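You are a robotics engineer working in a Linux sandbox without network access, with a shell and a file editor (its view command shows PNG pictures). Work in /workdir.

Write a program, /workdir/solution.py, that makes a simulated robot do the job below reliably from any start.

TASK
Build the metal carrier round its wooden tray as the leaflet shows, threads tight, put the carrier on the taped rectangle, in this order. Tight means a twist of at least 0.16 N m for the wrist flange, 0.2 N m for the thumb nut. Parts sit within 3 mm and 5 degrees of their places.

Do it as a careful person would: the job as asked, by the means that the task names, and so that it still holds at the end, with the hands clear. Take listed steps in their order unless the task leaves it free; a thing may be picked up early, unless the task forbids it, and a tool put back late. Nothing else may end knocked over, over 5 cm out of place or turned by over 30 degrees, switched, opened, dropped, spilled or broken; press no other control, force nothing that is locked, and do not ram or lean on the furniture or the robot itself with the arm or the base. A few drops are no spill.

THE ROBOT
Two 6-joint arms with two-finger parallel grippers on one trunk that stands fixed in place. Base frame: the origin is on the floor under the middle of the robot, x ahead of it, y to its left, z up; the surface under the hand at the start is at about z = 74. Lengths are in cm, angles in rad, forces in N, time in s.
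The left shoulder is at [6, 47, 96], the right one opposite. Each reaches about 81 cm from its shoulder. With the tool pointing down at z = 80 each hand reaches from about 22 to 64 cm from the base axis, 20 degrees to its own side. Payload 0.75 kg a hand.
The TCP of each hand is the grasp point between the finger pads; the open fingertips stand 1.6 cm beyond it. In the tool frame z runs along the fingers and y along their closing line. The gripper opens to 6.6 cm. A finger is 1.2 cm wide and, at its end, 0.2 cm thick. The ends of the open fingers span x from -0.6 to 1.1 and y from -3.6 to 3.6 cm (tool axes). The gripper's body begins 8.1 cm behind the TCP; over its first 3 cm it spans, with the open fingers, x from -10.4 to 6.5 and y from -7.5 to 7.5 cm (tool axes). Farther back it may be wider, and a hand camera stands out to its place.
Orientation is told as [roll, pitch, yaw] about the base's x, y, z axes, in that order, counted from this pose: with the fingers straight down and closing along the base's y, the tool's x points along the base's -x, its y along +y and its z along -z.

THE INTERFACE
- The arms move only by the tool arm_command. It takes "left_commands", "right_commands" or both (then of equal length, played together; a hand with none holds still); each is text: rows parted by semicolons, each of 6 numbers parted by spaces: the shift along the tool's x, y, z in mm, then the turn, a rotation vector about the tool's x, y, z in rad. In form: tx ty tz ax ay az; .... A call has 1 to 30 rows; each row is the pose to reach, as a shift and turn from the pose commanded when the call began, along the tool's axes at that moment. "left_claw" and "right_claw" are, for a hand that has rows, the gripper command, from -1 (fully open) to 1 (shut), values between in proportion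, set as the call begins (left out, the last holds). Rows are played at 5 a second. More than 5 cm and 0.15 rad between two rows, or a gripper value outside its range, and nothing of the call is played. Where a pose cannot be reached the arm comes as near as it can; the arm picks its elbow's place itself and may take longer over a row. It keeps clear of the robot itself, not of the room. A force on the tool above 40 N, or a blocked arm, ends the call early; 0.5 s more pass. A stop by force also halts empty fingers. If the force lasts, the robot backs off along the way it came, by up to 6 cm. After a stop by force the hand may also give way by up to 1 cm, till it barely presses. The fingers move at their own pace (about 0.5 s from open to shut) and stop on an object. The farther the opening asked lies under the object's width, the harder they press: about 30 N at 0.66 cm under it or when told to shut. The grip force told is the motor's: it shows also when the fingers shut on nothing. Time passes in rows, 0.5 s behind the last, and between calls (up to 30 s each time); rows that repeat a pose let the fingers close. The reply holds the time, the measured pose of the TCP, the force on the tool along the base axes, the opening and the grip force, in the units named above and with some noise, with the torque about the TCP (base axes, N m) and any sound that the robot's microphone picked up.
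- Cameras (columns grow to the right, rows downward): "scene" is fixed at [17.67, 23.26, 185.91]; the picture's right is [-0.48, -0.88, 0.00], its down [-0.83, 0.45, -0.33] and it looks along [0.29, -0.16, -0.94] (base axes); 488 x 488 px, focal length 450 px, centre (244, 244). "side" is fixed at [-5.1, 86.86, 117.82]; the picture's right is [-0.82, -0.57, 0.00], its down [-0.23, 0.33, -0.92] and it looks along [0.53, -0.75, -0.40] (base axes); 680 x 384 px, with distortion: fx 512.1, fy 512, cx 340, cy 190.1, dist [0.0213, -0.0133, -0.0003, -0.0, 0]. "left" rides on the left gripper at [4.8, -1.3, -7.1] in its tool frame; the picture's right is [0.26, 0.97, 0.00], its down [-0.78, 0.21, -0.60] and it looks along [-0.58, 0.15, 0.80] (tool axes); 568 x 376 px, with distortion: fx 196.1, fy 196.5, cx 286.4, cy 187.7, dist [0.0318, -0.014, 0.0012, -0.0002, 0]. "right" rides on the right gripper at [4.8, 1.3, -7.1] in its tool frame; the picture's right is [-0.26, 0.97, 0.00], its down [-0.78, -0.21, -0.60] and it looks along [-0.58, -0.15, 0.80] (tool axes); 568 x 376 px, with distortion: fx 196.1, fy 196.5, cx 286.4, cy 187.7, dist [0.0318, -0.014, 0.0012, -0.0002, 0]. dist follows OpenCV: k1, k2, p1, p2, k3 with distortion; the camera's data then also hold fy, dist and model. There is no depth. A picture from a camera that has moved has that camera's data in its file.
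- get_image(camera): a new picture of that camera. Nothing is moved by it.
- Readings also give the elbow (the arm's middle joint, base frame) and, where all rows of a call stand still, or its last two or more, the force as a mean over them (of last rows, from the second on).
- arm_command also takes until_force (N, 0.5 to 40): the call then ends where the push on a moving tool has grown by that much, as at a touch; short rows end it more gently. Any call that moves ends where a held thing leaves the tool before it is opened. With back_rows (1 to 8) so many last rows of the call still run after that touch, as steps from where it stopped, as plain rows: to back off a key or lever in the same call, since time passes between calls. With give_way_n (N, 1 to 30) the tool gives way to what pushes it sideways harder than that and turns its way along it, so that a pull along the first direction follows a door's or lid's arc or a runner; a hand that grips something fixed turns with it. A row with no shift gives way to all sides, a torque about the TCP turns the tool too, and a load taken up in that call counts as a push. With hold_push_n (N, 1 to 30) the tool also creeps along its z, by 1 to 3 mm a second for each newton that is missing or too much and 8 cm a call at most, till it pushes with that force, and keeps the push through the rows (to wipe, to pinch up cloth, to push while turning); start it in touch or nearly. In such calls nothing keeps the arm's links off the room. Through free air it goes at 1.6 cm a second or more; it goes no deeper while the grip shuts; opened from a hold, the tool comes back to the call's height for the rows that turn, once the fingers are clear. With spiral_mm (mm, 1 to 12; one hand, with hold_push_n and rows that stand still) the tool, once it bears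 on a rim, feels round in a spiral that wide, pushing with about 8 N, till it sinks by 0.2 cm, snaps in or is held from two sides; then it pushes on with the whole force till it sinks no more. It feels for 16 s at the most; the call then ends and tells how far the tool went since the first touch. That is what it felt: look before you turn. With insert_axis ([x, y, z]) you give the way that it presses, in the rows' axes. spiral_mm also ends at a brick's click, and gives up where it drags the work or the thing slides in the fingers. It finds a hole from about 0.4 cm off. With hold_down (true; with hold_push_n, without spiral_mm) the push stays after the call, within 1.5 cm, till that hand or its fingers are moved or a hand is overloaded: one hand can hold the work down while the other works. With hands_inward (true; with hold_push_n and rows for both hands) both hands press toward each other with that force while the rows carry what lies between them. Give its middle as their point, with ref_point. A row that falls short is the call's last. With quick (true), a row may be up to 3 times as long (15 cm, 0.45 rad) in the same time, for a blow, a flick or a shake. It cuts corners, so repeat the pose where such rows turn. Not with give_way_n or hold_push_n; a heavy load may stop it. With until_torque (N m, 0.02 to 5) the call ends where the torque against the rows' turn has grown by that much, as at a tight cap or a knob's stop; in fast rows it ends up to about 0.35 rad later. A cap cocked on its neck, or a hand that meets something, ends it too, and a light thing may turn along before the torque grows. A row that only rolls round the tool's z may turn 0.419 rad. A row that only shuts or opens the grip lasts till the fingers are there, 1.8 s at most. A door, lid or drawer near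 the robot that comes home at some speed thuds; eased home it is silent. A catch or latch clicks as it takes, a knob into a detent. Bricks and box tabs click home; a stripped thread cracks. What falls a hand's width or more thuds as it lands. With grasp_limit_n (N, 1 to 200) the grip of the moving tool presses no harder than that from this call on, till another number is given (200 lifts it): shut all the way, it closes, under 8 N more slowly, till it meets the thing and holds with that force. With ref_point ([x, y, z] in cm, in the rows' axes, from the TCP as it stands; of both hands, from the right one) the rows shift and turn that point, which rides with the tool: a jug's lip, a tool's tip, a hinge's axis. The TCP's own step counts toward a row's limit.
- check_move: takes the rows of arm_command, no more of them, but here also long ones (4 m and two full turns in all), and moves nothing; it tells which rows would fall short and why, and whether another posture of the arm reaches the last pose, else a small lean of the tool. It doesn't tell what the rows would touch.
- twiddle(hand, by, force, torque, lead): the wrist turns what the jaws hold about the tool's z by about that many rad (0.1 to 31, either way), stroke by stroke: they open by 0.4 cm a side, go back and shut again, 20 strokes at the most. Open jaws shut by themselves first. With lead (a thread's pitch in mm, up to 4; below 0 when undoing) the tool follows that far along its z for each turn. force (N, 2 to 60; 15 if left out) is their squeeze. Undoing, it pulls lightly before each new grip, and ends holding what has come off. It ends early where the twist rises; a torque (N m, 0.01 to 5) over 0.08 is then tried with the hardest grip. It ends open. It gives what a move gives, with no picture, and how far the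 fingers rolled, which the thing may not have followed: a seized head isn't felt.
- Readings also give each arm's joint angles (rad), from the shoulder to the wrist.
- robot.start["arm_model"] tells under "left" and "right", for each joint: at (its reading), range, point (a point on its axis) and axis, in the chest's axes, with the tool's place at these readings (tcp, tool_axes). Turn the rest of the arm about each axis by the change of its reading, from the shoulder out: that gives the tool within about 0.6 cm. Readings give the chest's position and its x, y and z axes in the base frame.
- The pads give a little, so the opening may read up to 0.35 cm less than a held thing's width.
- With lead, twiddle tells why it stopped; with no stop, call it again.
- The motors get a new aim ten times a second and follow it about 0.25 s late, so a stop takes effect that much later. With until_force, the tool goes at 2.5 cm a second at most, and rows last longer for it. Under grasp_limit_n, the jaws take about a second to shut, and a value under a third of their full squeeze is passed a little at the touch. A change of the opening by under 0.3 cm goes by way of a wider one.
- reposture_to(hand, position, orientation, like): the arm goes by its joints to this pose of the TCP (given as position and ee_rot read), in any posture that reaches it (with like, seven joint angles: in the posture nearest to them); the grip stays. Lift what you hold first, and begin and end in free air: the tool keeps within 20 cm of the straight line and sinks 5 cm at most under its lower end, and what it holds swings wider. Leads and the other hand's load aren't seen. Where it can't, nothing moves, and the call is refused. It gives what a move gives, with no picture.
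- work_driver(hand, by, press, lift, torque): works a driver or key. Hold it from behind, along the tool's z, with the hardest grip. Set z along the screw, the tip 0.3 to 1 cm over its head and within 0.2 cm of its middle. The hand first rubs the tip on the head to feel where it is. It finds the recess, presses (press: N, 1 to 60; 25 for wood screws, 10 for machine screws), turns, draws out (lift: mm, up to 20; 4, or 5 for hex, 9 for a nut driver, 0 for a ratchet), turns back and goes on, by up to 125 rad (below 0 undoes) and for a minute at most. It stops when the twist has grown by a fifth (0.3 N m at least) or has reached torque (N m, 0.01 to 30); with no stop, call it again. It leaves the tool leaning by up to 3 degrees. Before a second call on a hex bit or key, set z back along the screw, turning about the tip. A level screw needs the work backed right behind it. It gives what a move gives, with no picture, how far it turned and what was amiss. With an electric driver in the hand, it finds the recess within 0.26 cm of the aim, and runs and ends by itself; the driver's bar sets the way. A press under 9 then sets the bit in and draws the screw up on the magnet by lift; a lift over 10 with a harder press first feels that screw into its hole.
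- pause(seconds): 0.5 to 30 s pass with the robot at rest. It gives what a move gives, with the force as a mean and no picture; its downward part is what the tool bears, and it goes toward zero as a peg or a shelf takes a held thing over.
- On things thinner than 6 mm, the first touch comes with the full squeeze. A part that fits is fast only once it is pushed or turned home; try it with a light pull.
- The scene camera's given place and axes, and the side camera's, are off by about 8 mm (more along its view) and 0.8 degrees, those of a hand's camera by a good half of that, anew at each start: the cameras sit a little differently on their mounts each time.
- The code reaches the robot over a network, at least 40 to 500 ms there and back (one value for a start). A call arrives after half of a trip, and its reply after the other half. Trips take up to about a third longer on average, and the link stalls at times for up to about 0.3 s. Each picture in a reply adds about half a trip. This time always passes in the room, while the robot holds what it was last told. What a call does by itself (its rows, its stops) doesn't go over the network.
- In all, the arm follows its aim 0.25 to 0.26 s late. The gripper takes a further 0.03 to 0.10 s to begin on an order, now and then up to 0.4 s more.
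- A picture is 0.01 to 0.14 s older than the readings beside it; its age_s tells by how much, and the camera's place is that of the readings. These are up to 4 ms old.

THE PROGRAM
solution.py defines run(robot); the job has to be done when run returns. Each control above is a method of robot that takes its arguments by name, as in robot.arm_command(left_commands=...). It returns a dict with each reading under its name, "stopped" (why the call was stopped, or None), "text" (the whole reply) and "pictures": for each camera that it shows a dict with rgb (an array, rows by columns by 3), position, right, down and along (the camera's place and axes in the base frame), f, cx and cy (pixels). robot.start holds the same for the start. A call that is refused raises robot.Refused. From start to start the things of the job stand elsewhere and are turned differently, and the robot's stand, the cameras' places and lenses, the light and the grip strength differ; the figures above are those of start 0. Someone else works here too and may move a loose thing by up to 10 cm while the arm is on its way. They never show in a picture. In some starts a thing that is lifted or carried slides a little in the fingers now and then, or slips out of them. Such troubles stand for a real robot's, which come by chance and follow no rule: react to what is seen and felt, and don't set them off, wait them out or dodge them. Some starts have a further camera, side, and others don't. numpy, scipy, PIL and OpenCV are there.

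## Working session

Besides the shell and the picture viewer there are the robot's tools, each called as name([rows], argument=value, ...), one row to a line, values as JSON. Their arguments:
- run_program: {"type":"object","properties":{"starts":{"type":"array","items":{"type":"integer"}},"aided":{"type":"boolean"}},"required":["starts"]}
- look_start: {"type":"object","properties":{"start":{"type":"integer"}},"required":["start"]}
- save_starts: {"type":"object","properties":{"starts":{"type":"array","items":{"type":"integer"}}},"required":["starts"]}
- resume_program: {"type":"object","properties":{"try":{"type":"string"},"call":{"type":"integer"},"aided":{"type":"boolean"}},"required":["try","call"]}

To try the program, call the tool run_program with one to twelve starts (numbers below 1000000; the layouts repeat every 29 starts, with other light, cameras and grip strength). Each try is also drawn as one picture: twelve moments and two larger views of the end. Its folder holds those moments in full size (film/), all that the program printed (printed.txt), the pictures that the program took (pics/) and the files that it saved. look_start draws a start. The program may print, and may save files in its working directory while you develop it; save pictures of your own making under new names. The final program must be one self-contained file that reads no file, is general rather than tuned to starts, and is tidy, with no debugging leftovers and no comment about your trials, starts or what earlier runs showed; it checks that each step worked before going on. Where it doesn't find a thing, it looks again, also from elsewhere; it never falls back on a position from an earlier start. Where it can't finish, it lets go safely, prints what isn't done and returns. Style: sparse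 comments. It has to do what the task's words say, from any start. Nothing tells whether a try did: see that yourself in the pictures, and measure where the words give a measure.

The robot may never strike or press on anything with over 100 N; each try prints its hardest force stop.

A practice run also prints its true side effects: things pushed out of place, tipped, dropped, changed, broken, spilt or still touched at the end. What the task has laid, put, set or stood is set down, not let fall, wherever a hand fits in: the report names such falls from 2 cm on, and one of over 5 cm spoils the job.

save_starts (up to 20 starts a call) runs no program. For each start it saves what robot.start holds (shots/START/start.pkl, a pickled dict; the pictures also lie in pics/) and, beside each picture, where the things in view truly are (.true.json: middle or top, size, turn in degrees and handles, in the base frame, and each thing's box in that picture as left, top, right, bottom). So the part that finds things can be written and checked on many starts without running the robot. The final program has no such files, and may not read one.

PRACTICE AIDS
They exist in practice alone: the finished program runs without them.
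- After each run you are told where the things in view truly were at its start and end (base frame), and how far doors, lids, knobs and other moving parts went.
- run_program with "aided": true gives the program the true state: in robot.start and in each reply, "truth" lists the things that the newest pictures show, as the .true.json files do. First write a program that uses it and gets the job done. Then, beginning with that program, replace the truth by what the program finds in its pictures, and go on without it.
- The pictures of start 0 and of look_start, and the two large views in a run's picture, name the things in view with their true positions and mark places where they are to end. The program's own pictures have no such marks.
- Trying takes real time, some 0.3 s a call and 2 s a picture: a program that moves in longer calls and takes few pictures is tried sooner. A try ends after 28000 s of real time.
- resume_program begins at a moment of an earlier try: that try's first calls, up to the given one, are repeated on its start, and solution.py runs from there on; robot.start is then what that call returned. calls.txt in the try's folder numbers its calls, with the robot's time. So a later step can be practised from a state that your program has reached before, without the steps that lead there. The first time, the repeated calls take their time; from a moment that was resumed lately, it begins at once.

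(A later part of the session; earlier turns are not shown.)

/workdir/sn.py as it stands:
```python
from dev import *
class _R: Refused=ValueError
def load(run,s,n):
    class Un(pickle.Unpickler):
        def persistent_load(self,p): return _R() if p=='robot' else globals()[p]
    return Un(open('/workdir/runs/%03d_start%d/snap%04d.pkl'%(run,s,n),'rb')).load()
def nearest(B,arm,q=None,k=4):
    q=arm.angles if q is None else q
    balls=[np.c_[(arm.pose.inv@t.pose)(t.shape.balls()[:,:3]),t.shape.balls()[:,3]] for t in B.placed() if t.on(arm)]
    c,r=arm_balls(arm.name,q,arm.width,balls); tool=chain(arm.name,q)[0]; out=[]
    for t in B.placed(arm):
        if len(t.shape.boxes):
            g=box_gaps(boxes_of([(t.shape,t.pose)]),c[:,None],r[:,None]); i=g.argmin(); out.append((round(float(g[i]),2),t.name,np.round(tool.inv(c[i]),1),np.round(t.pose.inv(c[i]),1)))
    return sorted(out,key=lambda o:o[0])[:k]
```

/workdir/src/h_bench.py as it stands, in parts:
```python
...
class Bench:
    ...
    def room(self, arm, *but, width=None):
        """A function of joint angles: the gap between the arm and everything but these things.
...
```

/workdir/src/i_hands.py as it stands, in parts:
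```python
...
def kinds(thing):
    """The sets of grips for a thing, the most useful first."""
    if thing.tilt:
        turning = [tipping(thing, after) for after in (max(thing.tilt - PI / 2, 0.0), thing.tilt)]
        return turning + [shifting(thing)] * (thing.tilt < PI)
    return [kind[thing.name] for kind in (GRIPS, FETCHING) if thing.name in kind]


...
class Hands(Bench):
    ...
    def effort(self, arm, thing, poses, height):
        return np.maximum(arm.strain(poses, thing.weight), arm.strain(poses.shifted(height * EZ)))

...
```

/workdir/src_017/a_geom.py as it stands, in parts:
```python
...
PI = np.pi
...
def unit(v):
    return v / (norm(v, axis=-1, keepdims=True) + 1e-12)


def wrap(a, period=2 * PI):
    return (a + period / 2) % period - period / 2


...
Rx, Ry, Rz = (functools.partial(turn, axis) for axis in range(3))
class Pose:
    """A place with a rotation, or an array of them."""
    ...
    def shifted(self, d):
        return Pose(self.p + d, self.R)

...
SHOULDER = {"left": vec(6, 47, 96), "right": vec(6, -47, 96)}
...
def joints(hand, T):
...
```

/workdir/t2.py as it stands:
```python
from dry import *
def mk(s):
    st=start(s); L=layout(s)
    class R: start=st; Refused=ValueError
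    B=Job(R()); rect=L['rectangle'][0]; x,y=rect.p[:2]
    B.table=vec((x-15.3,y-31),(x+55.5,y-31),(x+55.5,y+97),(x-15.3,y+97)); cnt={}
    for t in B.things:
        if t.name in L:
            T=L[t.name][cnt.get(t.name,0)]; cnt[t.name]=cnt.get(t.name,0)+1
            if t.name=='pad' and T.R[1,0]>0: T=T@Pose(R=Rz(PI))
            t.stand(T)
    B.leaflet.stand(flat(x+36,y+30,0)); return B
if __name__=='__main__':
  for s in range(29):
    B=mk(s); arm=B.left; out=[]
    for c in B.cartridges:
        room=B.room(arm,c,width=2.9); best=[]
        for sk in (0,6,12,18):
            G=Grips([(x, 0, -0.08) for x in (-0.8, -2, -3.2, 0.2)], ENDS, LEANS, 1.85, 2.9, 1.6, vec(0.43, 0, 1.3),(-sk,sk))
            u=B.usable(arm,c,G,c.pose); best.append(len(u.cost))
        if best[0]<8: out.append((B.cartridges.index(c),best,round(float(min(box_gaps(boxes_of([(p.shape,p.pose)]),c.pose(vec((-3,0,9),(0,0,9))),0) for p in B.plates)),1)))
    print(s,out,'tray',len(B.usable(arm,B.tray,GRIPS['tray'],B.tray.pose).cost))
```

```bash
cd /workdir && cat > x.py <<'E'
from t2 import *
from sn import nearest
B=mk(2); t=max(B.couplers,key=lambda t:t.pose.p[0]); arm=B.right; u=unit((t.pose.p-SHOULDER['right'])*(1,1,0)); k=kinds(t)[1]
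for e in (0,.6,1.0):
    pose=t.pose.shifted(e*u); away=pose.p-SHOULDER['right']; P=pose@Pose(R=Rz(wrap(np.arctan2(away[1], away[0]) - pose.yaw, PI / 12)))@k.pose
    c=B.effort(arm,t,P,2.9); i=np.argsort(c)[:min(4,np.isfinite(c).sum())]
    for j in i: print(e,np.round(c[j],1),np.round(joints('right',P[j]),3),np.round(B.room(arm,t,width=3.)(joints('right',P[j][None])),2),nearest(B,arm,joints('right',P[j]),2)[1][:2])
E
python x.py
```

```text
0 3.7 [ 0.665  1.153  0.874 -0.     0.18   0.   ] [-0.21] (2.23, 'coupler')
0 4.8 [ 0.665  1.167  0.867 -0.     0.174  0.   ] [-0.8] (2.23, 'coupler')
0 5.1 [ 0.665  1.165  0.824 -0.     0.263  0.   ] [-0.15] (2.23, 'coupler')
0 6.3 [ 0.587  1.181  0.844  1.046  0.325 -1.217] [-0.11] (2.17, 'coupler')
0.6 7.4 [ 0.665  1.183  0.812 -0.     0.213  0.   ] [-0.15] (2.26, 'coupler')
0.6 9.6 [ 0.665  1.197  0.805 -0.     0.206  0.   ] [-0.67] (2.26, 'coupler')
0.6 11.2 [ 0.665  1.197  0.756 -0.     0.298  0.   ] [-0.13] (2.26, 'coupler')
1.0 9.0 [ 0.665  1.193  0.818 -0.     0.153  0.   ] [-0.43] (2.32, 'coupler')
1.0 12.1 [ 0.665  1.204  0.768 -0.     0.236  0.   ] [-0.15] (2.32, 'coupler')
```

run_program(starts=[44,58,60,62,63,64,65,66,67,68,69,71], aided=true)

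```text
start 44: the program ran to its end; ended at 1641 s after 955 calls; force stops 0; side effects: none; picture: runs/018_start44/film.png
truly, at the start (base frame, cm): carrier middle [56.9, -16.6, 82.9], turned -79.0 degrees; short wooden tray middle [45.7, 7.8, 75.1], turned -92.0 degrees; inert cartridge middle [33.4, 30.1, 75.4], turned 3.0 degrees; inert cartridge middle [36.8, 30.2, 75.4], turned 3.0 degrees; inert cartridge middle [40.2, 30.2, 75.4], turned 3.0 degrees; inert cartridge middle [43.6, 30.2, 75.4], turned 3.0 degrees; inert cartridge middle [47.0, 30.2, 75.4], turned 3.0 degrees; pierced side plate middle [54.6, 24.6, 82.5], turned 8.0 degrees; pierced side plate middle [59.5, 25.2, 82.5], turned 8.0 degrees; air cylinder head middle [42.0, -47.5, 76.3], turned 65.0 degrees; thumb nut middle [31.9, -25.6, 74.7], turned -74.0 degrees; thumb nut middle [29.9, -35.6, 74.7], turned -160.0 degrees; wrist flange middle [36.7, -14.9, 75.8], turned -108.0 degrees; blue air coupler middle [68.6, 11.4, 75.4], turned -117.0 degrees; blue air coupler middle [61.4, 38.6, 75.4], turned -166.0 degrees; taped rectangle top [42.5, -43.5, 74.0], turned -90.0 degrees
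truly, at the end (base frame, cm): carrier middle [38.1, 9.8, 82.9], turned -10.0 degrees; short wooden tray middle [38.3, 10.6, 75.5], turned -10.0 degrees; inert cartridge middle [38.5, 21.8, 74.9], turned -91.0 degrees; inert cartridge middle [37.9, 7.3, 75.7], turned -99.0 degrees; inert cartridge middle [38.9, 14.1, 75.7], turned -98.0 degrees; inert cartridge middle [39.4, 17.6, 75.7], turned -103.0 degrees; inert cartridge middle [37.4, 4.0, 75.7], turned 84.0 degrees; pierced side plate middle [30.3, 11.9, 81.9], turned -10.0 degrees; pierced side plate middle [46.2, 9.1, 81.9], turned -10.0 degrees; air cylinder head middle [38.3, 10.5, 91.7], turned 170.0 degrees; thumb nut middle [28.7, 12.2, 90.9], turned -127.0 degrees; thumb nut middle [47.8, 8.8, 90.9], turned 55.0 degrees; wrist flange middle [38.3, 10.5, 94.6], turned -126.0 degrees; blue air coupler middle [43.7, 9.6, 94.1], turned -126.0 degrees; blue air coupler middle [32.8, 11.5, 94.1], turned -91.0 degrees; taped rectangle top [42.5, -43.5, 74.0], turned -90.0 degrees
n.py", line 2819, in <lambda>
    f=getattr(cls,name); setattr(cls,name,lambda self,*a,**k:h(f,self,*a,**k))
                                                             ~^^^^^^^^^^^^^^^
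  File "solution.py", line 2874, in _
    s=B.carrier.pose; r=f(B,path,*a,**k); say('* drag',fmt(s),'for',fmt(path[-1]),'->',fmt(B.carrier.pose),[(t['centre'],t['yaw']) for t in tr('carrier')]); return r
                        ~^^^^^^^^^^^^^^^
  File "solution.py", line 2122, in drag
    raise Trouble("neither hand gets at the carrier's handles")
<run_path>.Trouble: neither hand gets at the carrier's handles

[955 1641s p248] real 2165 cpu 95

start 58: the program ran to its end; ended at 1683 s after 887 calls; force stops 0; side effects: none; picture: runs/018_start58/film.png
truly, at the start (base frame, cm): carrier middle [54.1, -7.6, 82.9], turned -179.0 degrees; short wooden tray middle [44.3, 31.0, 75.1], turned -81.0 degrees; inert cartridge middle [37.3, 48.4, 75.4], turned 9.0 degrees; inert cartridge middle [40.7, 48.8, 75.4], turned 9.0 degrees; inert cartridge middle [44.1, 49.2, 75.4], turned 9.0 degrees; inert cartridge middle [47.5, 49.6, 75.4], turned 9.0 degrees; inert cartridge middle [50.8, 50.0, 75.4], turned 9.0 degrees; pierced side plate middle [60.0, 34.4, 82.5], turned -1.0 degrees; pierced side plate middle [65.0, 34.4, 82.5], turned -1.0 degrees; air cylinder head middle [62.8, -31.5, 76.3], turned 17.0 degrees; thumb nut middle [46.8, 6.9, 74.7], turned -142.0 degrees; thumb nut middle [54.6, 9.2, 74.7], turned -163.0 degrees; wrist flange middle [63.7, 46.6, 75.8], turned 170.0 degrees; blue air coupler middle [75.8, 36.5, 75.4], turned 75.0 degrees; blue air coupler middle [54.9, 16.5, 75.4], turned -84.0 degrees; slotted plate stand middle [62.5, 34.4, 75.4], turned -91.0 degrees
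truly, at the end (base frame, cm): carrier middle [47.5, -28.4, 82.9], turned -90.0 degrees; short wooden tray middle [48.3, -28.2, 75.5], turned -90.0 degrees; inert cartridge middle [48.4, -28.2, 75.7], turned 5.0 degrees; inert cartridge middle [55.3, -28.1, 75.7], turned 176.0 degrees; inert cartridge middle [44.8, -28.0, 75.7], turned -178.0 degrees; inert cartridge middle [52.0, -28.3, 75.7], turned -180.0 degrees; inert cartridge middle [41.3, -28.2, 75.7], turned 1.0 degrees; pierced side plate middle [48.2, -20.3, 81.9], turned 90.0 degrees; pierced side plate middle [48.2, -36.5, 81.9], turned -90.0 degrees; air cylinder head middle [48.2, -28.4, 91.7], turned 90.0 degrees; thumb nut middle [48.1, -38.1, 90.9], turned -166.0 degrees; thumb nut middle [48.2, -18.7, 90.9], turned 0.0 degrees; wrist flange middle [48.2, -28.4, 94.6], turned 104.0 degrees; blue air coupler middle [48.2, -33.9, 94.1], turned -89.0 degrees; blue air coupler middle [48.2, -22.9, 94.1], turned -133.0 degrees; taped rectangle top [47.5, -28.5, 74.0], turned -90.0 degrees
[887 1683s p223] real 2194 cpu 86

start 60: the program ran to its end; ended at 1696 s after 984 calls; force stops 0; side effects: none; picture: runs/018_start60/film.png
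truly, at the start (base frame, cm): carrier middle [48.6, 1.0, 82.9], turned -97.0 degrees; short wooden tray middle [39.7, 27.0, 75.1], turned -80.0 degrees; inert cartridge middle [34.1, 47.7, 75.4], turned 3.0 degrees; inert cartridge middle [37.5, 47.7, 75.4], turned 3.0 degrees; inert cartridge middle [40.9, 47.8, 75.4], turned 3.0 degrees; inert cartridge middle [44.3, 47.8, 75.4], turned 3.0 degrees; inert cartridge middle [47.7, 47.8, 75.4], turned 3.0 degrees; pierced side plate middle [55.0, 41.6, 82.5], turned 5.0 degrees; pierced side plate middle [60.0, 42.0, 82.5], turned 5.0 degrees; air cylinder head middle [61.5, -37.1, 76.3], turned 64.0 degrees; thumb nut middle [31.2, 6.7, 74.7], turned 127.0 degrees; thumb nut middle [48.9, -22.5, 74.7], turned -116.0 degrees; wrist flange middle [65.4, 15.6, 75.8], turned -71.0 degrees; blue air coupler middle [55.1, 29.7, 75.4], turned 150.0 degrees; blue air coupler middle [63.7, -1.8, 75.4], turned -78.0 degrees; taped rectangle top [42.5, -28.5, 74.0], turned -90.0 degrees
truly, at the end (base frame, cm): carrier middle [42.3, -28.6, 82.9], turned -90.0 degrees; short wooden tray middle [43.1, -28.5, 75.5], turned 90.0 degrees; inert cartridge middle [43.0, -28.6, 75.7], turned 2.0 degrees; inert cartridge middle [50.1, -28.4, 75.7], turned 177.0 degrees; inert cartridge middle [39.6, -28.6, 75.7], turned -176.0 degrees; inert cartridge middle [46.6, -28.6, 75.7], turned -177.0 degrees; inert cartridge middle [36.4, -28.6, 75.7], turned 1.0 degrees; pierced side plate middle [42.9, -20.6, 81.9], turned -90.0 degrees; pierced side plate middle [43.0, -36.7, 81.9], turned 90.0 degrees; air cylinder head middle [43.1, -28.7, 91.7], turned -89.0 degrees; thumb nut middle [42.9, -18.9, 90.9], turned 119.0 degrees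; thumb nut middle [43.1, -38.3, 90.9], turned -162.0 degrees; wrist flange middle [43.1, -28.7, 94.6], turned -114.0 degrees; blue air coupler middle [43.0, -23.2, 94.1], turned 10.0 degrees; blue air coupler middle [43.1, -34.2, 94.1], turned -155.0 degrees; taped rectangle top [42.5, -28.5, 74.0], turned -90.0 degrees
[984 1696s p240] real 2289 cpu 91

start 62: the program ran to its end; ended at 896 s after 498 calls; force stops 0; side effects: none; picture: runs/018_start62/film.png
truly, at the start (base frame, cm): carrier middle [46.8, 5.0, 82.9], turned -90.0 degrees; short wooden tray middle [42.4, 30.8, 75.1], turned -81.0 degrees; inert cartridge middle [35.0, 49.1, 75.4], turned 10.0 degrees; inert cartridge middle [38.3, 49.6, 75.4], turned 10.0 degrees; inert cartridge middle [41.7, 50.0, 75.4], turned 10.0 degrees; inert cartridge middle [45.1, 50.5, 75.4], turned 10.0 degrees; inert cartridge middle [48.4, 51.0, 75.4], turned 10.0 degrees; pierced side plate middle [59.7, 43.3, 82.5], turned 12.0 degrees; pierced side plate middle [64.6, 44.4, 82.5], turned 12.0 degrees; air cylinder head middle [31.3, -5.1, 76.3], turned 89.0 degrees; thumb nut middle [60.6, 14.0, 74.7], turned -1.0 degrees; thumb nut middle [46.6, -21.5, 74.7], turned -11.0 degrees; wrist flange middle [65.9, 19.9, 75.8], turned 46.0 degrees; blue air coupler middle [60.3, 28.1, 75.4], turned 130.0 degrees; blue air coupler middle [62.1, -15.5, 75.4], turned -102.0 degrees; taped rectangle top [42.5, -28.5, 74.0], turned -90.0 degrees
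truly, at the end (base frame, cm): carrier middle [39.6, 22.5, 82.9], turned -86.0 degrees; short wooden tray middle [40.4, 22.6, 75.5], turned -85.0 degrees; inert cartridge middle [46.9, 22.9, 75.7], turned 7.0 degrees; inert cartridge middle [44.0, 22.7, 75.7], turned -175.0 degrees; inert cartridge middle [33.7, 22.0, 75.7], turned 7.0 degrees; inert cartridge middle [37.3, 22.3, 75.7], turned -175.0 degrees; inert cartridge middle [40.6, 22.7, 75.7], turned 178.0 degrees; pierced side plate middle [39.7, 30.6, 81.9], turned -86.0 degrees; pierced side plate middle [54.2, 41.9, 76.2], turned -167.0 degrees; air cylinder head middle [31.0, -7.5, 76.3], turned 105.0 degrees; thumb nut middle [60.6, 14.0, 74.7], turned -1.0 degrees; thumb nut middle [46.6, -21.5, 74.7], turned -11.0 degrees; wrist flange middle [65.9, 19.9, 75.8], turned 46.0 degrees; blue air coupler middle [60.3, 28.1, 75.4], turned 130.0 degrees; blue air coupler middle [62.1, -15.5, 75.4], turned -102.0 degrees; taped rectangle top [42.5, -28.5, 74.0], turned -90.0 degrees
                                               ~^^^^^^^^^^^^^^^
  File "solution.py", line 2896, in _
    say('* TROUBLE',trouble,'<'.join(x.name for x in tb[::-1] if x.name not in('_','<lambda>'))[:90]); snap(B); return f(B,trouble)
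                                                                                                                       ~^^^^^^^^^^^
  File "solution.py", line 2664, in recover
    self.find(thing)
    ~~~~~~~~~^^^^^^^
  File "solution.py", line 1730, in find
    raise Lost(f"the {thing.name} is nowhere to be seen")
<run_path>.Lost: the plate is nowhere to be seen

[498 896s p173] real 1065 cpu 53

start 63: the program ran to its end; ended at 1706 s after 1009 calls; force stops 0; side effects: none; picture: runs/018_start63/film.png
truly, at the start (base frame, cm): carrier middle [54.9, -4.8, 82.9], turned -173.0 degrees; short wooden tray middle [44.7, 30.4, 75.1], turned -95.0 degrees; inert cartridge middle [38.8, 50.7, 75.4], turned -9.0 degrees; inert cartridge middle [42.1, 50.0, 75.4], turned -9.0 degrees; inert cartridge middle [45.5, 49.2, 75.4], turned -9.0 degrees; inert cartridge middle [48.8, 48.5, 75.4], turned -9.0 degrees; inert cartridge middle [52.1, 47.8, 75.4], turned -9.0 degrees; pierced side plate middle [59.2, 44.5, 82.5], turned 4.0 degrees; pierced side plate middle [64.2, 44.8, 82.5], turned 4.0 degrees; air cylinder head middle [64.1, -32.4, 76.3], turned 32.0 degrees; thumb nut middle [36.6, 1.2, 74.7], turned 133.0 degrees; thumb nut middle [45.5, -25.2, 74.7], turned -144.0 degrees; wrist flange middle [44.9, 14.0, 75.8], turned 95.0 degrees; blue air coupler middle [64.7, 30.3, 75.4], turned 160.0 degrees; blue air coupler middle [65.4, 16.1, 75.4], turned -90.0 degrees; taped rectangle top [47.5, -28.5, 74.0], turned -90.0 degrees
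truly, at the end (base frame, cm): carrier middle [47.5, -28.3, 82.9], turned -90.0 degrees; short wooden tray middle [48.4, -28.1, 75.5], turned -90.0 degrees; inert cartridge middle [41.8, -28.0, 75.7], turned 3.0 degrees; inert cartridge middle [45.0, -28.1, 75.7], turned -176.0 degrees; inert cartridge middle [55.5, -28.0, 75.7], turned 178.0 degrees; inert cartridge middle [48.7, -28.1, 75.7], turned 178.0 degrees; inert cartridge middle [51.8, -27.9, 75.7], turned -174.0 degrees; pierced side plate middle [48.2, -20.2, 81.9], turned -90.0 degrees; pierced side plate middle [48.3, -36.4, 81.9], turned 90.0 degrees; air cylinder head middle [48.3, -28.3, 91.7], turned -90.0 degrees; thumb nut middle [48.2, -18.6, 90.9], turned -8.0 degrees; thumb nut middle [48.3, -38.0, 90.9], turned -81.0 degrees; wrist flange middle [48.3, -28.3, 94.6], turned 173.0 degrees; blue air coupler middle [48.3, -22.8, 94.1], turned 9.0 degrees; blue air coupler middle [48.3, -33.8, 94.1], turned 96.0 degrees; taped rectangle top [47.5, -28.5, 74.0], turned -90.0 degrees
[1009 1706s p230] real 2372 cpu 90

start 64: the program ran to its end; ended at 1889 s after 961 calls; force stops 0; side effects: none; picture: runs/018_start64/film.png
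truly, at the start (base frame, cm): carrier middle [42.9, -10.8, 82.9], turned 93.0 degrees; short wooden tray middle [34.5, 14.0, 75.1], turned -90.0 degrees; inert cartridge middle [30.7, 32.7, 75.4], turned -1.0 degrees; inert cartridge middle [34.1, 32.5, 75.4], turned -1.0 degrees; inert cartridge middle [37.5, 32.3, 75.4], turned -1.0 degrees; inert cartridge middle [40.9, 32.1, 75.4], turned -1.0 degrees; inert cartridge middle [44.3, 31.9, 75.4], turned -1.0 degrees; pierced side plate middle [57.3, 27.0, 82.5], turned 14.0 degrees; pierced side plate middle [62.2, 28.3, 82.5], turned 14.0 degrees; air cylinder head middle [53.8, -43.6, 76.3], turned 117.0 degrees; thumb nut middle [25.3, 3.2, 74.7], turned 166.0 degrees; thumb nut middle [33.7, -32.5, 74.7], turned 83.0 degrees; wrist flange middle [52.5, 10.3, 75.8], turned -4.0 degrees; blue air coupler middle [59.3, -12.4, 75.4], turned 153.0 degrees; blue air coupler middle [29.2, -6.7, 75.4], turned 3.0 degrees; taped rectangle top [37.5, -43.5, 74.0], turned -90.0 degrees
truly, at the end (base frame, cm): carrier middle [37.5, -43.3, 82.9], turned 90.0 degrees; short wooden tray middle [36.6, -43.2, 75.5], turned -90.0 degrees; inert cartridge middle [36.6, -43.2, 75.7], turned -176.0 degrees; inert cartridge middle [43.5, -43.0, 75.7], turned -179.0 degrees; inert cartridge middle [33.3, -43.0, 75.7], turned 3.0 degrees; inert cartridge middle [40.1, -43.0, 75.7], turned 4.0 degrees; inert cartridge middle [30.0, -43.0, 75.7], turned -178.0 degrees; pierced side plate middle [36.8, -51.6, 81.9], turned 90.0 degrees; pierced side plate middle [36.8, -35.3, 81.9], turned 90.0 degrees; air cylinder head middle [36.7, -43.4, 91.7], turned -90.0 degrees; thumb nut middle [36.8, -53.0, 90.9], turned 153.0 degrees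; thumb nut middle [36.7, -33.6, 90.9], turned -58.0 degrees; wrist flange middle [36.7, -43.4, 94.6], turned -100.0 degrees; blue air coupler middle [36.7, -37.9, 94.1], turned -21.0 degrees; blue air coupler middle [36.8, -48.9, 94.1], turned 28.0 degrees; taped rectangle top [37.5, -43.5, 74.0], turned -90.0 degrees
[961 1889s p241] real 2485 cpu 99

start 65: the program ran to its end; ended at 1814 s after 999 calls; force stops 0; side effects: none; picture: runs/018_start65/film.png
truly, at the start (base frame, cm): carrier middle [47.6, -7.2, 82.9], turned -8.0 degrees; short wooden tray middle [38.9, 18.9, 75.1], turned -81.0 degrees; inert cartridge middle [32.4, 40.0, 75.4], turned -2.0 degrees; inert cartridge middle [35.8, 39.7, 75.4], turned -2.0 degrees; inert cartridge middle [39.1, 39.4, 75.4], turned -2.0 degrees; inert cartridge middle [42.5, 39.1, 75.4], turned -2.0 degrees; inert cartridge middle [45.9, 38.8, 75.4], turned -2.0 degrees; pierced side plate middle [54.2, 30.9, 82.5], turned -1.0 degrees; pierced side plate middle [59.2, 30.7, 82.5], turned -1.0 degrees; air cylinder head middle [71.7, -37.2, 76.3], turned 19.0 degrees; thumb nut middle [27.8, -5.6, 74.7], turned 83.0 degrees; thumb nut middle [46.3, -37.7, 74.7], turned -99.0 degrees; wrist flange middle [53.1, 13.2, 75.8], turned -158.0 degrees; blue air coupler middle [59.8, 16.5, 75.4], turned -7.0 degrees; blue air coupler middle [64.5, 8.4, 75.4], turned -31.0 degrees; taped rectangle top [42.5, -38.5, 74.0], turned -90.0 degrees
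truly, at the end (base frame, cm): carrier middle [42.3, -38.4, 82.9], turned 90.0 degrees; short wooden tray middle [41.5, -38.2, 75.5], turned -90.0 degrees; inert cartridge middle [34.9, -38.0, 75.7], turned -179.0 degrees; inert cartridge middle [38.2, -38.0, 75.7], turned 3.0 degrees; inert cartridge middle [48.5, -38.0, 75.7], turned -179.0 degrees; inert cartridge middle [45.1, -38.0, 75.7], turned 3.0 degrees; inert cartridge middle [41.7, -38.0, 75.7], turned -178.0 degrees; pierced side plate middle [41.7, -46.4, 81.9], turned -90.0 degrees; pierced side plate middle [41.6, -30.3, 81.9], turned 90.0 degrees; air cylinder head middle [41.7, -38.3, 91.7], turned -90.0 degrees; thumb nut middle [41.6, -48.1, 90.9], turned 35.0 degrees; thumb nut middle [41.6, -28.7, 90.9], turned -21.0 degrees; wrist flange middle [41.7, -38.3, 94.6], turned 132.0 degrees; blue air coupler middle [41.7, -43.8, 94.1], turned -97.0 degrees; blue air coupler middle [41.6, -32.8, 94.1], turned 40.0 degrees; taped rectangle top [42.5, -38.5, 74.0], turned -90.0 degrees
[999 1814s p251] real 2349 cpu 98

start 66: the program ran to its end; ended at 1773 s after 877 calls; force stops 0; side effects: none; picture: runs/018_start66/film.png
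truly, at the start (base frame, cm): carrier middle [36.9, -11.9, 82.9], turned 91.0 degrees; short wooden tray middle [38.2, 15.4, 75.1], turned -85.0 degrees; inert cartridge middle [27.9, 45.8, 75.4], turned -8.0 degrees; inert cartridge middle [31.2, 45.1, 75.4], turned -8.0 degrees; inert cartridge middle [34.5, 44.5, 75.4], turned -8.0 degrees; inert cartridge middle [37.9, 43.9, 75.4], turned -8.0 degrees; inert cartridge middle [41.2, 43.2, 75.4], turned -8.0 degrees; pierced side plate middle [59.2, 35.8, 82.5], turned -17.0 degrees; pierced side plate middle [63.9, 34.3, 82.5], turned -17.0 degrees; air cylinder head middle [59.0, -42.9, 76.3], turned 61.0 degrees; thumb nut middle [52.3, 2.1, 74.7], turned 152.0 degrees; thumb nut middle [43.8, -29.5, 74.7], turned -25.0 degrees; wrist flange middle [54.2, 18.5, 75.8], turned -100.0 degrees; blue air coupler middle [57.9, -16.8, 75.4], turned -4.0 degrees; blue air coupler middle [62.7, 15.3, 75.4], turned -35.0 degrees; taped rectangle top [37.5, -33.5, 74.0], turned -90.0 degrees
truly, at the end (base frame, cm): carrier middle [37.6, -33.2, 82.9], turned 90.0 degrees; short wooden tray middle [36.7, -33.1, 75.5], turned -90.0 degrees; inert cartridge middle [30.0, -33.2, 75.7], turned -180.0 degrees; inert cartridge middle [36.8, -33.1, 75.7], turned -177.0 degrees; inert cartridge middle [43.8, -33.1, 75.7], turned -180.0 degrees; inert cartridge middle [40.2, -33.1, 75.7], turned 1.0 degrees; inert cartridge middle [33.5, -33.1, 75.7], turned 1.0 degrees; pierced side plate middle [36.8, -41.3, 81.9], turned 90.0 degrees; pierced side plate middle [36.9, -25.2, 81.9], turned 90.0 degrees; air cylinder head middle [36.9, -33.3, 91.7], turned 90.0 degrees; thumb nut middle [36.8, -42.9, 90.9], turned 64.0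 degrees; thumb nut middle [36.9, -23.5, 90.9], turned 99.0 degrees; wrist flange middle [36.9, -33.2, 94.6], turned 22.0 degrees; blue air coupler middle [36.9, -27.7, 94.1], turned -115.0 degrees; blue air coupler middle [36.8, -38.7, 94.1], turned 159.0 degrees; taped rectangle top [37.5, -33.5, 74.0], turned -90.0 degrees
[877 1773s p201] real 2335 cpu 80

start 67: the program ran to its end; ended at 163 s after 89 calls; force stops 0; side effects: none; picture: runs/018_start67/film.png
truly, at the start (base frame, cm): carrier middle [52.9, -9.6, 82.9], turned -89.0 degrees; short wooden tray middle [48.6, 17.4, 75.1], turned -93.0 degrees; inert cartridge middle [36.9, 38.1, 75.4], turned -8.0 degrees; inert cartridge middle [40.2, 37.4, 75.4], turned -8.0 degrees; inert cartridge middle [43.6, 36.8, 75.4], turned -8.0 degrees; inert cartridge middle [46.9, 36.2, 75.4], turned -8.0 degrees; inert cartridge middle [50.2, 35.5, 75.4], turned -8.0 degrees; pierced side plate middle [59.9, 35.3, 82.5], turned 14.0 degrees; pierced side plate middle [64.7, 36.5, 82.5], turned 14.0 degrees; air cylinder head middle [65.3, -46.3, 76.3], turned -2.0 degrees; thumb nut middle [33.7, -5.2, 74.7], turned 40.0 degrees; thumb nut middle [45.9, -27.9, 74.7], turned 33.0 degrees; wrist flange middle [69.4, 23.9, 75.8], turned -14.0 degrees; blue air coupler middle [69.8, 14.2, 75.4], turned 87.0 degrees; blue air coupler middle [66.8, -15.6, 75.4], turned 88.0 degrees; taped rectangle top [47.5, -38.5, 74.0], turned -90.0 degrees
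truly, at the end (base frame, cm): carrier middle [52.9, -9.6, 82.9], turned -89.0 degrees; short wooden tray middle [53.6, -9.7, 75.5], turned -89.0 degrees; inert cartridge middle [36.9, 38.1, 75.4], turned -8.0 degrees; inert cartridge middle [40.2, 37.4, 75.4], turned -8.0 degrees; inert cartridge middle [43.6, 36.8, 75.4], turned -8.0 degrees; inert cartridge middle [46.9, 36.2, 75.4], turned -8.0 degrees; inert cartridge middle [50.2, 35.5, 75.4], turned -8.0 degrees; pierced side plate middle [59.9, 35.3, 82.5], turned 14.0 degrees; pierced side plate middle [64.7, 36.5, 82.5], turned 14.0 degrees; air cylinder head middle [65.3, -46.3, 76.3], turned -2.0 degrees; thumb nut middle [33.7, -5.2, 74.7], turned 40.0 degrees; thumb nut middle [45.9, -27.9, 74.7], turned 33.0 degrees; wrist flange middle [69.4, 23.9, 75.8], turned -14.0 degrees; blue air coupler middle [69.8, 14.2, 75.4], turned 87.0 degrees; blue air coupler middle [66.8, -15.6, 75.4], turned 88.0 degrees; taped rectangle top [47.5, -38.5, 74.0], turned -90.0 degrees
TEP',i,name); i and snap(B); step()
                                         ~~~~^^
  File "solution.py", line 2767, in <lambda>
    ("room for building", lambda: self.persist(self.place_for_building)),
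                                  ~~~~~~~~~~~~^^^^^^^^^^^^^^^^^^^^^^^^^
  File "solution.py", line 2674, in persist
    return step(*args)
  File "solution.py", line 2747, in place_for_building
    station = self.station(cost, suits)
  File "solution.py", line 2195, in station
    raise Trouble("there is no place to build the carrier")
<run_path>.Trouble: there is no place to build the carrier

[89 162s p38] real 222 cpu 23

start 68: the program ran to its end; ended at 1732 s after 1039 calls; force stops 0; side effects: none; picture: runs/018_start68/film.png
truly, at the start (base frame, cm): carrier middle [49.8, -10.8, 82.9], turned 77.0 degrees; short wooden tray middle [37.9, 18.4, 75.1], turned -85.0 degrees; inert cartridge middle [29.6, 40.0, 75.4], turned 1.0 degrees; inert cartridge middle [33.0, 39.9, 75.4], turned 1.0 degrees; inert cartridge middle [36.4, 39.8, 75.4], turned 1.0 degrees; inert cartridge middle [39.8, 39.7, 75.4], turned 1.0 degrees; inert cartridge middle [43.2, 39.6, 75.4], turned 1.0 degrees; pierced side plate middle [53.8, 31.0, 82.5], turned -10.0 degrees; pierced side plate middle [58.7, 30.1, 82.5], turned -10.0 degrees; air cylinder head middle [62.6, -38.4, 76.3], turned 159.0 degrees; thumb nut middle [29.1, -3.9, 74.7], turned 86.0 degrees; thumb nut middle [28.7, -13.3, 74.7], turned 124.0 degrees; wrist flange middle [73.6, 33.5, 75.8], turned 38.0 degrees; blue air coupler middle [30.6, 5.2, 75.4], turned -117.0 degrees; blue air coupler middle [55.7, 10.1, 75.4], turned 30.0 degrees; taped rectangle top [42.5, -38.5, 74.0], turned -90.0 degrees
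truly, at the end (base frame, cm): carrier middle [41.0, 15.6, 82.9], turned 25.0 degrees; short wooden tray middle [40.6, 16.3, 75.5], turned 25.0 degrees; inert cartridge middle [40.5, 16.4, 75.7], turned 116.0 degrees; inert cartridge middle [37.6, 22.5, 75.7], turned -68.0 degrees; inert cartridge middle [43.6, 10.0, 75.7], turned 116.0 degrees; inert cartridge middle [42.0, 13.4, 75.7], turned -63.0 degrees; inert cartridge middle [39.0, 19.6, 75.7], turned -65.0 degrees; pierced side plate middle [33.4, 12.8, 81.9], turned 25.0 degrees; pierced side plate middle [48.1, 19.6, 81.9], turned 24.0 degrees; air cylinder head middle [40.7, 16.2, 91.7], turned 25.0 degrees; thumb nut middle [49.5, 20.3, 90.9], turned -108.0 degrees; thumb nut middle [31.9, 12.2, 90.9], turned -138.0 degrees; wrist flange middle [40.7, 16.2, 94.6], turned 20.0 degrees; blue air coupler middle [35.7, 13.9, 94.1], turned 63.0 degrees; blue air coupler middle [55.7, 10.1, 75.4], turned 30.0 degrees; taped rectangle top [42.5, -38.5, 74.0], turned -90.0 degrees
 <lambda>
    f=getattr(cls,name); setattr(cls,name,lambda self,*a,**k:h(f,self,*a,**k))
                                                             ~^^^^^^^^^^^^^^^
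  File "solution.py", line 2892, in _
    r=f(B,things,seat,*a); say('* installed',seat.thing.name,mm(seat.miss(seat.thing)),loc(seat.thing)); return r
  File "solution.py", line 2546, in install
    self.fetch(things, seat)
    ~~~~~~~~~~^^^^^^^^^^^^^^
  File "solution.py", line 2378, in fetch
    raise Trouble(f"the {things[0].name} cannot be brought to its place")
<run_path>.Trouble: the coupler cannot be brought to its place

[1039 1732s p236] real 2216 cpu 85

start 69: the program ran to its end; ended at 1931 s after 963 calls; force stops 0; side effects: none; picture: runs/018_start69/film.png
truly, at the start (base frame, cm): carrier middle [41.0, -8.5, 82.9], turned -90.0 degrees; short wooden tray middle [36.1, 14.1, 75.1], turned -89.0 degrees; inert cartridge middle [26.4, 32.9, 75.4], turned 9.0 degrees; inert cartridge middle [29.8, 33.3, 75.4], turned 9.0 degrees; inert cartridge middle [33.2, 33.7, 75.4], turned 9.0 degrees; inert cartridge middle [36.6, 34.1, 75.4], turned 9.0 degrees; inert cartridge middle [39.9, 34.5, 75.4], turned 9.0 degrees; pierced side plate middle [51.4, 17.4, 82.5], turned -6.0 degrees; pierced side plate middle [56.4, 16.8, 82.5], turned -6.0 degrees; air cylinder head middle [40.6, -36.8, 76.3], turned 39.0 degrees; thumb nut middle [25.7, -15.4, 74.7], turned -13.0 degrees; thumb nut middle [57.8, -6.5, 74.7], turned -141.0 degrees; wrist flange middle [58.8, 3.8, 75.8], turned 138.0 degrees; blue air coupler middle [64.0, -13.2, 75.4], turned -74.0 degrees; blue air coupler middle [68.4, 22.0, 75.4], turned -84.0 degrees; taped rectangle top [37.5, -43.5, 74.0], turned -90.0 degrees
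truly, at the end (base frame, cm): carrier middle [37.5, -43.6, 82.9], turned -91.0 degrees; short wooden tray middle [38.4, -43.4, 75.5], turned -91.0 degrees; inert cartridge middle [31.6, -43.2, 75.7], turned 5.0 degrees; inert cartridge middle [38.4, -43.2, 75.7], turned 2.0 degrees; inert cartridge middle [35.2, -43.2, 75.7], turned -180.0 degrees; inert cartridge middle [42.0, -43.3, 75.7], turned 180.0 degrees; inert cartridge middle [45.4, -43.3, 75.7], turned 177.0 degrees; pierced side plate middle [38.4, -35.5, 81.9], turned 89.0 degrees; pierced side plate middle [38.1, -51.6, 81.9], turned 89.0 degrees; air cylinder head middle [38.3, -43.6, 91.7], turned -91.0 degrees; thumb nut middle [38.1, -53.3, 90.9], turned 152.0 degrees; thumb nut middle [38.3, -33.9, 90.9], turned 96.0 degrees; wrist flange middle [38.3, -43.6, 94.6], turned -20.0 degrees; blue air coupler middle [38.2, -49.1, 94.1], turned 118.0 degrees; blue air coupler middle [38.3, -38.1, 94.1], turned -130.0 degrees; taped rectangle top [37.5, -43.5, 74.0], turned -90.0 degrees
[963 1931s p222] real 2492 cpu 86

start 71: the program ran to its end; ended at 1881 s after 941 calls; force stops 0; side effects: none; picture: runs/018_start71/film.png
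truly, at the start (base frame, cm): carrier middle [52.2, -4.2, 82.9], turned -3.0 degrees; short wooden tray middle [38.9, 18.1, 75.1], turned -84.0 degrees; inert cartridge middle [33.7, 37.3, 75.4], turned -2.0 degrees; inert cartridge middle [37.1, 37.0, 75.4], turned -2.0 degrees; inert cartridge middle [40.5, 36.7, 75.4], turned -2.0 degrees; inert cartridge middle [43.9, 36.4, 75.4], turned -2.0 degrees; inert cartridge middle [47.2, 36.1, 75.4], turned -2.0 degrees; pierced side plate middle [54.1, 33.3, 82.5], turned -1.0 degrees; pierced side plate middle [59.1, 33.2, 82.5], turned -1.0 degrees; air cylinder head middle [41.3, -42.4, 76.3], turned 10.0 degrees; thumb nut middle [39.2, -20.0, 74.7], turned 86.0 degrees; thumb nut middle [40.4, -27.1, 74.7], turned 159.0 degrees; wrist flange middle [60.2, 12.4, 75.8], turned 161.0 degrees; blue air coupler middle [60.8, 19.6, 75.4], turned 31.0 degrees; blue air coupler middle [75.6, 32.6, 75.4], turned 108.0 degrees; taped rectangle top [42.5, -38.5, 74.0], turned -90.0 degrees
truly, at the end (base frame, cm): carrier middle [42.3, -38.5, 82.9], turned 91.0 degrees; short wooden tray middle [41.6, -38.4, 75.5], turned -89.0 degrees; inert cartridge middle [41.7, -38.3, 75.7], turned -177.0 degrees; inert cartridge middle [38.1, -38.4, 75.7], turned 2.0 degrees; inert cartridge middle [44.9, -38.3, 75.7], turned 4.0 degrees; inert cartridge middle [48.3, -38.1, 75.7], turned -175.0 degrees; inert cartridge middle [34.7, -38.6, 75.7], turned -152.0 degrees; pierced side plate middle [41.7, -46.6, 81.9], turned -89.0 degrees; pierced side plate middle [41.6, -30.5, 81.9], turned 91.0 degrees; air cylinder head middle [41.7, -38.6, 91.7], turned -89.0 degrees; thumb nut middle [41.8, -48.2, 90.9], turned -162.0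 degrees; thumb nut middle [41.5, -28.8, 90.9], turned -177.0 degrees; wrist flange middle [41.7, -38.6, 94.6], turned -160.0 degrees; blue air coupler middle [41.8, -44.1, 94.1], turned -51.0 degrees; blue air coupler middle [41.6, -33.1, 94.1], turned -129.0 degrees; taped rectangle top [42.5, -38.5, 74.0], turned -90.0 degrees
[941 1880s p230] real 2376 cpu 87
```

```bash
cd /workdir; for s in 44 58 60 62 63 64 65 66 67 68 69 71; do echo "== $s"; grep -a "TROUBLE\|END" runs/018_start$s/log.txt | cut -c1-200; done; wc -l src/*.py
```

```text
== 44
[370 612s p117] * TROUBLE the cartridge has slipped out check_hold<go<travel<lodge<install<persist
[383 634s p122] * TROUBLE the cartridge has to be taken another way come_to<grasp<take<fetch<install<persist
[941 1631s p241] * TROUBLE neither hand gets at the carrier's handles drag<deliver<persist
[943 1632s p242] * TROUBLE neither hand gets at the carrier's handles drag<deliver<persist
[945 1634s p243] * TROUBLE neither hand gets at the carrier's handles drag<deliver<persist
[947 1635s p244] * TROUBLE neither hand gets at the carrier's handles drag<deliver<persist
[949 1636s p245] * TROUBLE neither hand gets at the carrier's handles drag<deliver<persist
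[951 1638s p246] * TROUBLE neither hand gets at the carrier's handles drag<deliver<persist
[953 1640s p247] * TROUBLE neither hand gets at the carrier's handles drag<deliver<persist
    try: play_steps(B); B.withdraw(); say('* END',B.undone)
== 58
[283 556s p82] * TROUBLE the plate is not where it should be measure<come_to<grasp<take<fetch<install<persist
[811 1531s p198] * TROUBLE the carrier is not where it should be pull<drag<deliver<persist
[839 1592s p207] * TROUBLE the carrier is not where it should be pull<drag<deliver<persist
[887 1683s p223] * END []
== 60
[62 122s p28] * TROUBLE the tray is not where it should be measure<come_to<grasp<take<fetch<install<persist
[697 1207s p171] * TROUBLE the flange has slipped out check_hold<glance<take<carry<relay<<genexpr><fetch<install<persist
[759 1305s p187] * TROUBLE the head is not where it should be measure<sight<align<aim<insert<lodge<install<persist
[959 1655s p231] * TROUBLE the carrier is not where it should be pull<drag<deliver<persist
[984 1696s p240] * END []
== 62
[281 491s p85] * TROUBLE the plate has slipped out check_hold<glance<take<fetch<install<persist
[304 524s p95] * TROUBLE the plate has to be taken another way come_to<grasp<take<fetch<install<persist
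[307 533s p96] * TROUBLE the plate is not where it should be measure<come_to<grasp<take<fetch<install<persist
[323 559s p101] * TROUBLE the fingers miss the plate grasp<take<fetch<install<persist
[387 677s p129] * TROUBLE the plate has to be taken another way come_to<grasp<take<fetch<install<persist
[391 687s p130] * TROUBLE the plate has to be taken another way come_to<grasp<take<fetch<install<persist
[401 708s p131] * TROUBLE the fingers miss the plate grasp<take<fetch<install<persist
    try: play_steps(B); B.withdraw(); say('* END',B.undone)
    say('* TROUBLE',trouble,'<'.join(x.name for x in tb[::-1] if x.name not in('_','<lambda>'))[:90]); snap(B); return f(B,trouble)
== 63
[112 176s p45] * TROUBLE the nut is not where it should be measure<come_to<grasp<take<carry<relay<shift_carrier<place_for_building<persist
[126 206s p49] * TROUBLE the nut has slipped out check_hold<glance<take<carry<relay<shift_carrier<place_for_building<persist
[185 305s p62] * TROUBLE the cartridge has slipped out check_hold<glance<take<fetch<install<persist
[1009 1706s p230] * END []
== 64
[633 1262s p178] * TROUBLE the fingers do not get round the nut come_to<poise<wrench<tighten<persist
[961 1889s p241] * END []
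== 65
[391 690s p127] * TROUBLE the fingers miss the head grasp<take<carry<relay<<genexpr><fetch<install<persist
[407 711s p128] * TROUBLE the fingers miss the head grasp<take<carry<relay<<genexpr><fetch<install<persist
[418 728s p129] * TROUBLE the fingers miss the head grasp<take<carry<relay<<genexpr><fetch<install<persist
[427 742s p130] * TROUBLE the fingers miss the head grasp<take<carry<relay<<genexpr><fetch<install<persist
[436 757s p131] * TROUBLE the fingers miss the head grasp<take<carry<relay<<genexpr><fetch<install<persist
[458 798s p136] * TROUBLE the head has to be taken another way come_to<grasp<take<carry<relay<<genexpr><fetch<install<persist
[461 807s p137] * TROUBLE the head has to be taken another way come_to<grasp<take<carry<relay<<genexpr><fetch<install<persist
[999 1814s p251] * END []
== 66
[523 1076s p139] * TROUBLE the fingers do not get round the nut come_to<poise<screw<persist
[877 1773s p201] * END []
== 67
[89 162s p38] * TROUBLE there is no place to build the carrier station<place_for_building<persist
[89 162s p38] * TROUBLE there is no place to build the carrier station<place_for_building<persist
[89 162s p38] * TROUBLE there is no place to build the carrier station<place_for_building<persist
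[89 162s p38] * TROUBLE there is no place to build the carrier station<place_for_building<persist
[89 162s p38] * TROUBLE there is no place to build the carrier station<place_for_building<persist
[89 162s p38] * TROUBLE there is no place to build the carrier station<place_for_building<persist
[89 162s p38] * TROUBLE there is no place to build the carrier station<place_for_building<persist
    try: play_steps(B); B.withdraw(); say('* END',B.undone)
== 68
[973 1643s p222] * TROUBLE the coupler is not where it should be measure<come_to<grasp<take<fetch<install<persist
[1039 1732s p236] * TROUBLE the coupler cannot be brought to its place fetch<install<persist
[1039 1732s p236] * TROUBLE the coupler cannot be brought to its place fetch<install<persist
[1039 1732s p236] * TROUBLE the coupler cannot be brought to its place fetch<install<persist
[1039 1732s p236] * TROUBLE the coupler cannot be brought to its place fetch<install<persist
[1039 1732s p236] * TROUBLE the coupler cannot be brought to its place fetch<install<persist
[1039 1732s p236] * TROUBLE the coupler cannot be brought to its place fetch<install<persist
[1039 1732s p236] * TROUBLE the coupler cannot be brought to its place fetch<install<persist
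    try: play_steps(B); B.withdraw(); say('* END',B.undone)
== 69
[958 1918s p220] * TROUBLE the carrier is not where it should be pull<drag<deliver<persist
[963 1931s p222] * END []
== 71
[831 1651s p197] * TROUBLE the carrier is not where it should be pull<drag<deliver<persist
[850 1686s p203] * TROUBLE the carrier is not where it should be pull<drag<deliver<persist
[865 1716s p207] * TROUBLE the carrier is not where it should be pull<drag<deliver<persist
[880 1746s p211] * TROUBLE the carrier is not where it should be pull<drag<deliver<persist
[898 1783s p216] * TROUBLE the carrier is not where it should be pull<drag<deliver<persist
[917 1821s p222] * TROUBLE the carrier is not where it should be pull<drag<deliver<persist
[936 1864s p228] * TROUBLE the carrier is not where it should be pull<drag<deliver<persist
[941 1880s p230] * END []
   178 src/a_geom.py
   129 src/b_shape.py
   254 src/c_parts.py
   216 src/d_vision.py
   153 src/e_world.py
   241 src/f_arm.py
    91 src/g_plan.py
   468 src/h_bench.py
   306 src/i_hands.py
   184 src/j_carrier.py
   554 src/k_job.py
    13 src/l_run.py
  2787 total
```

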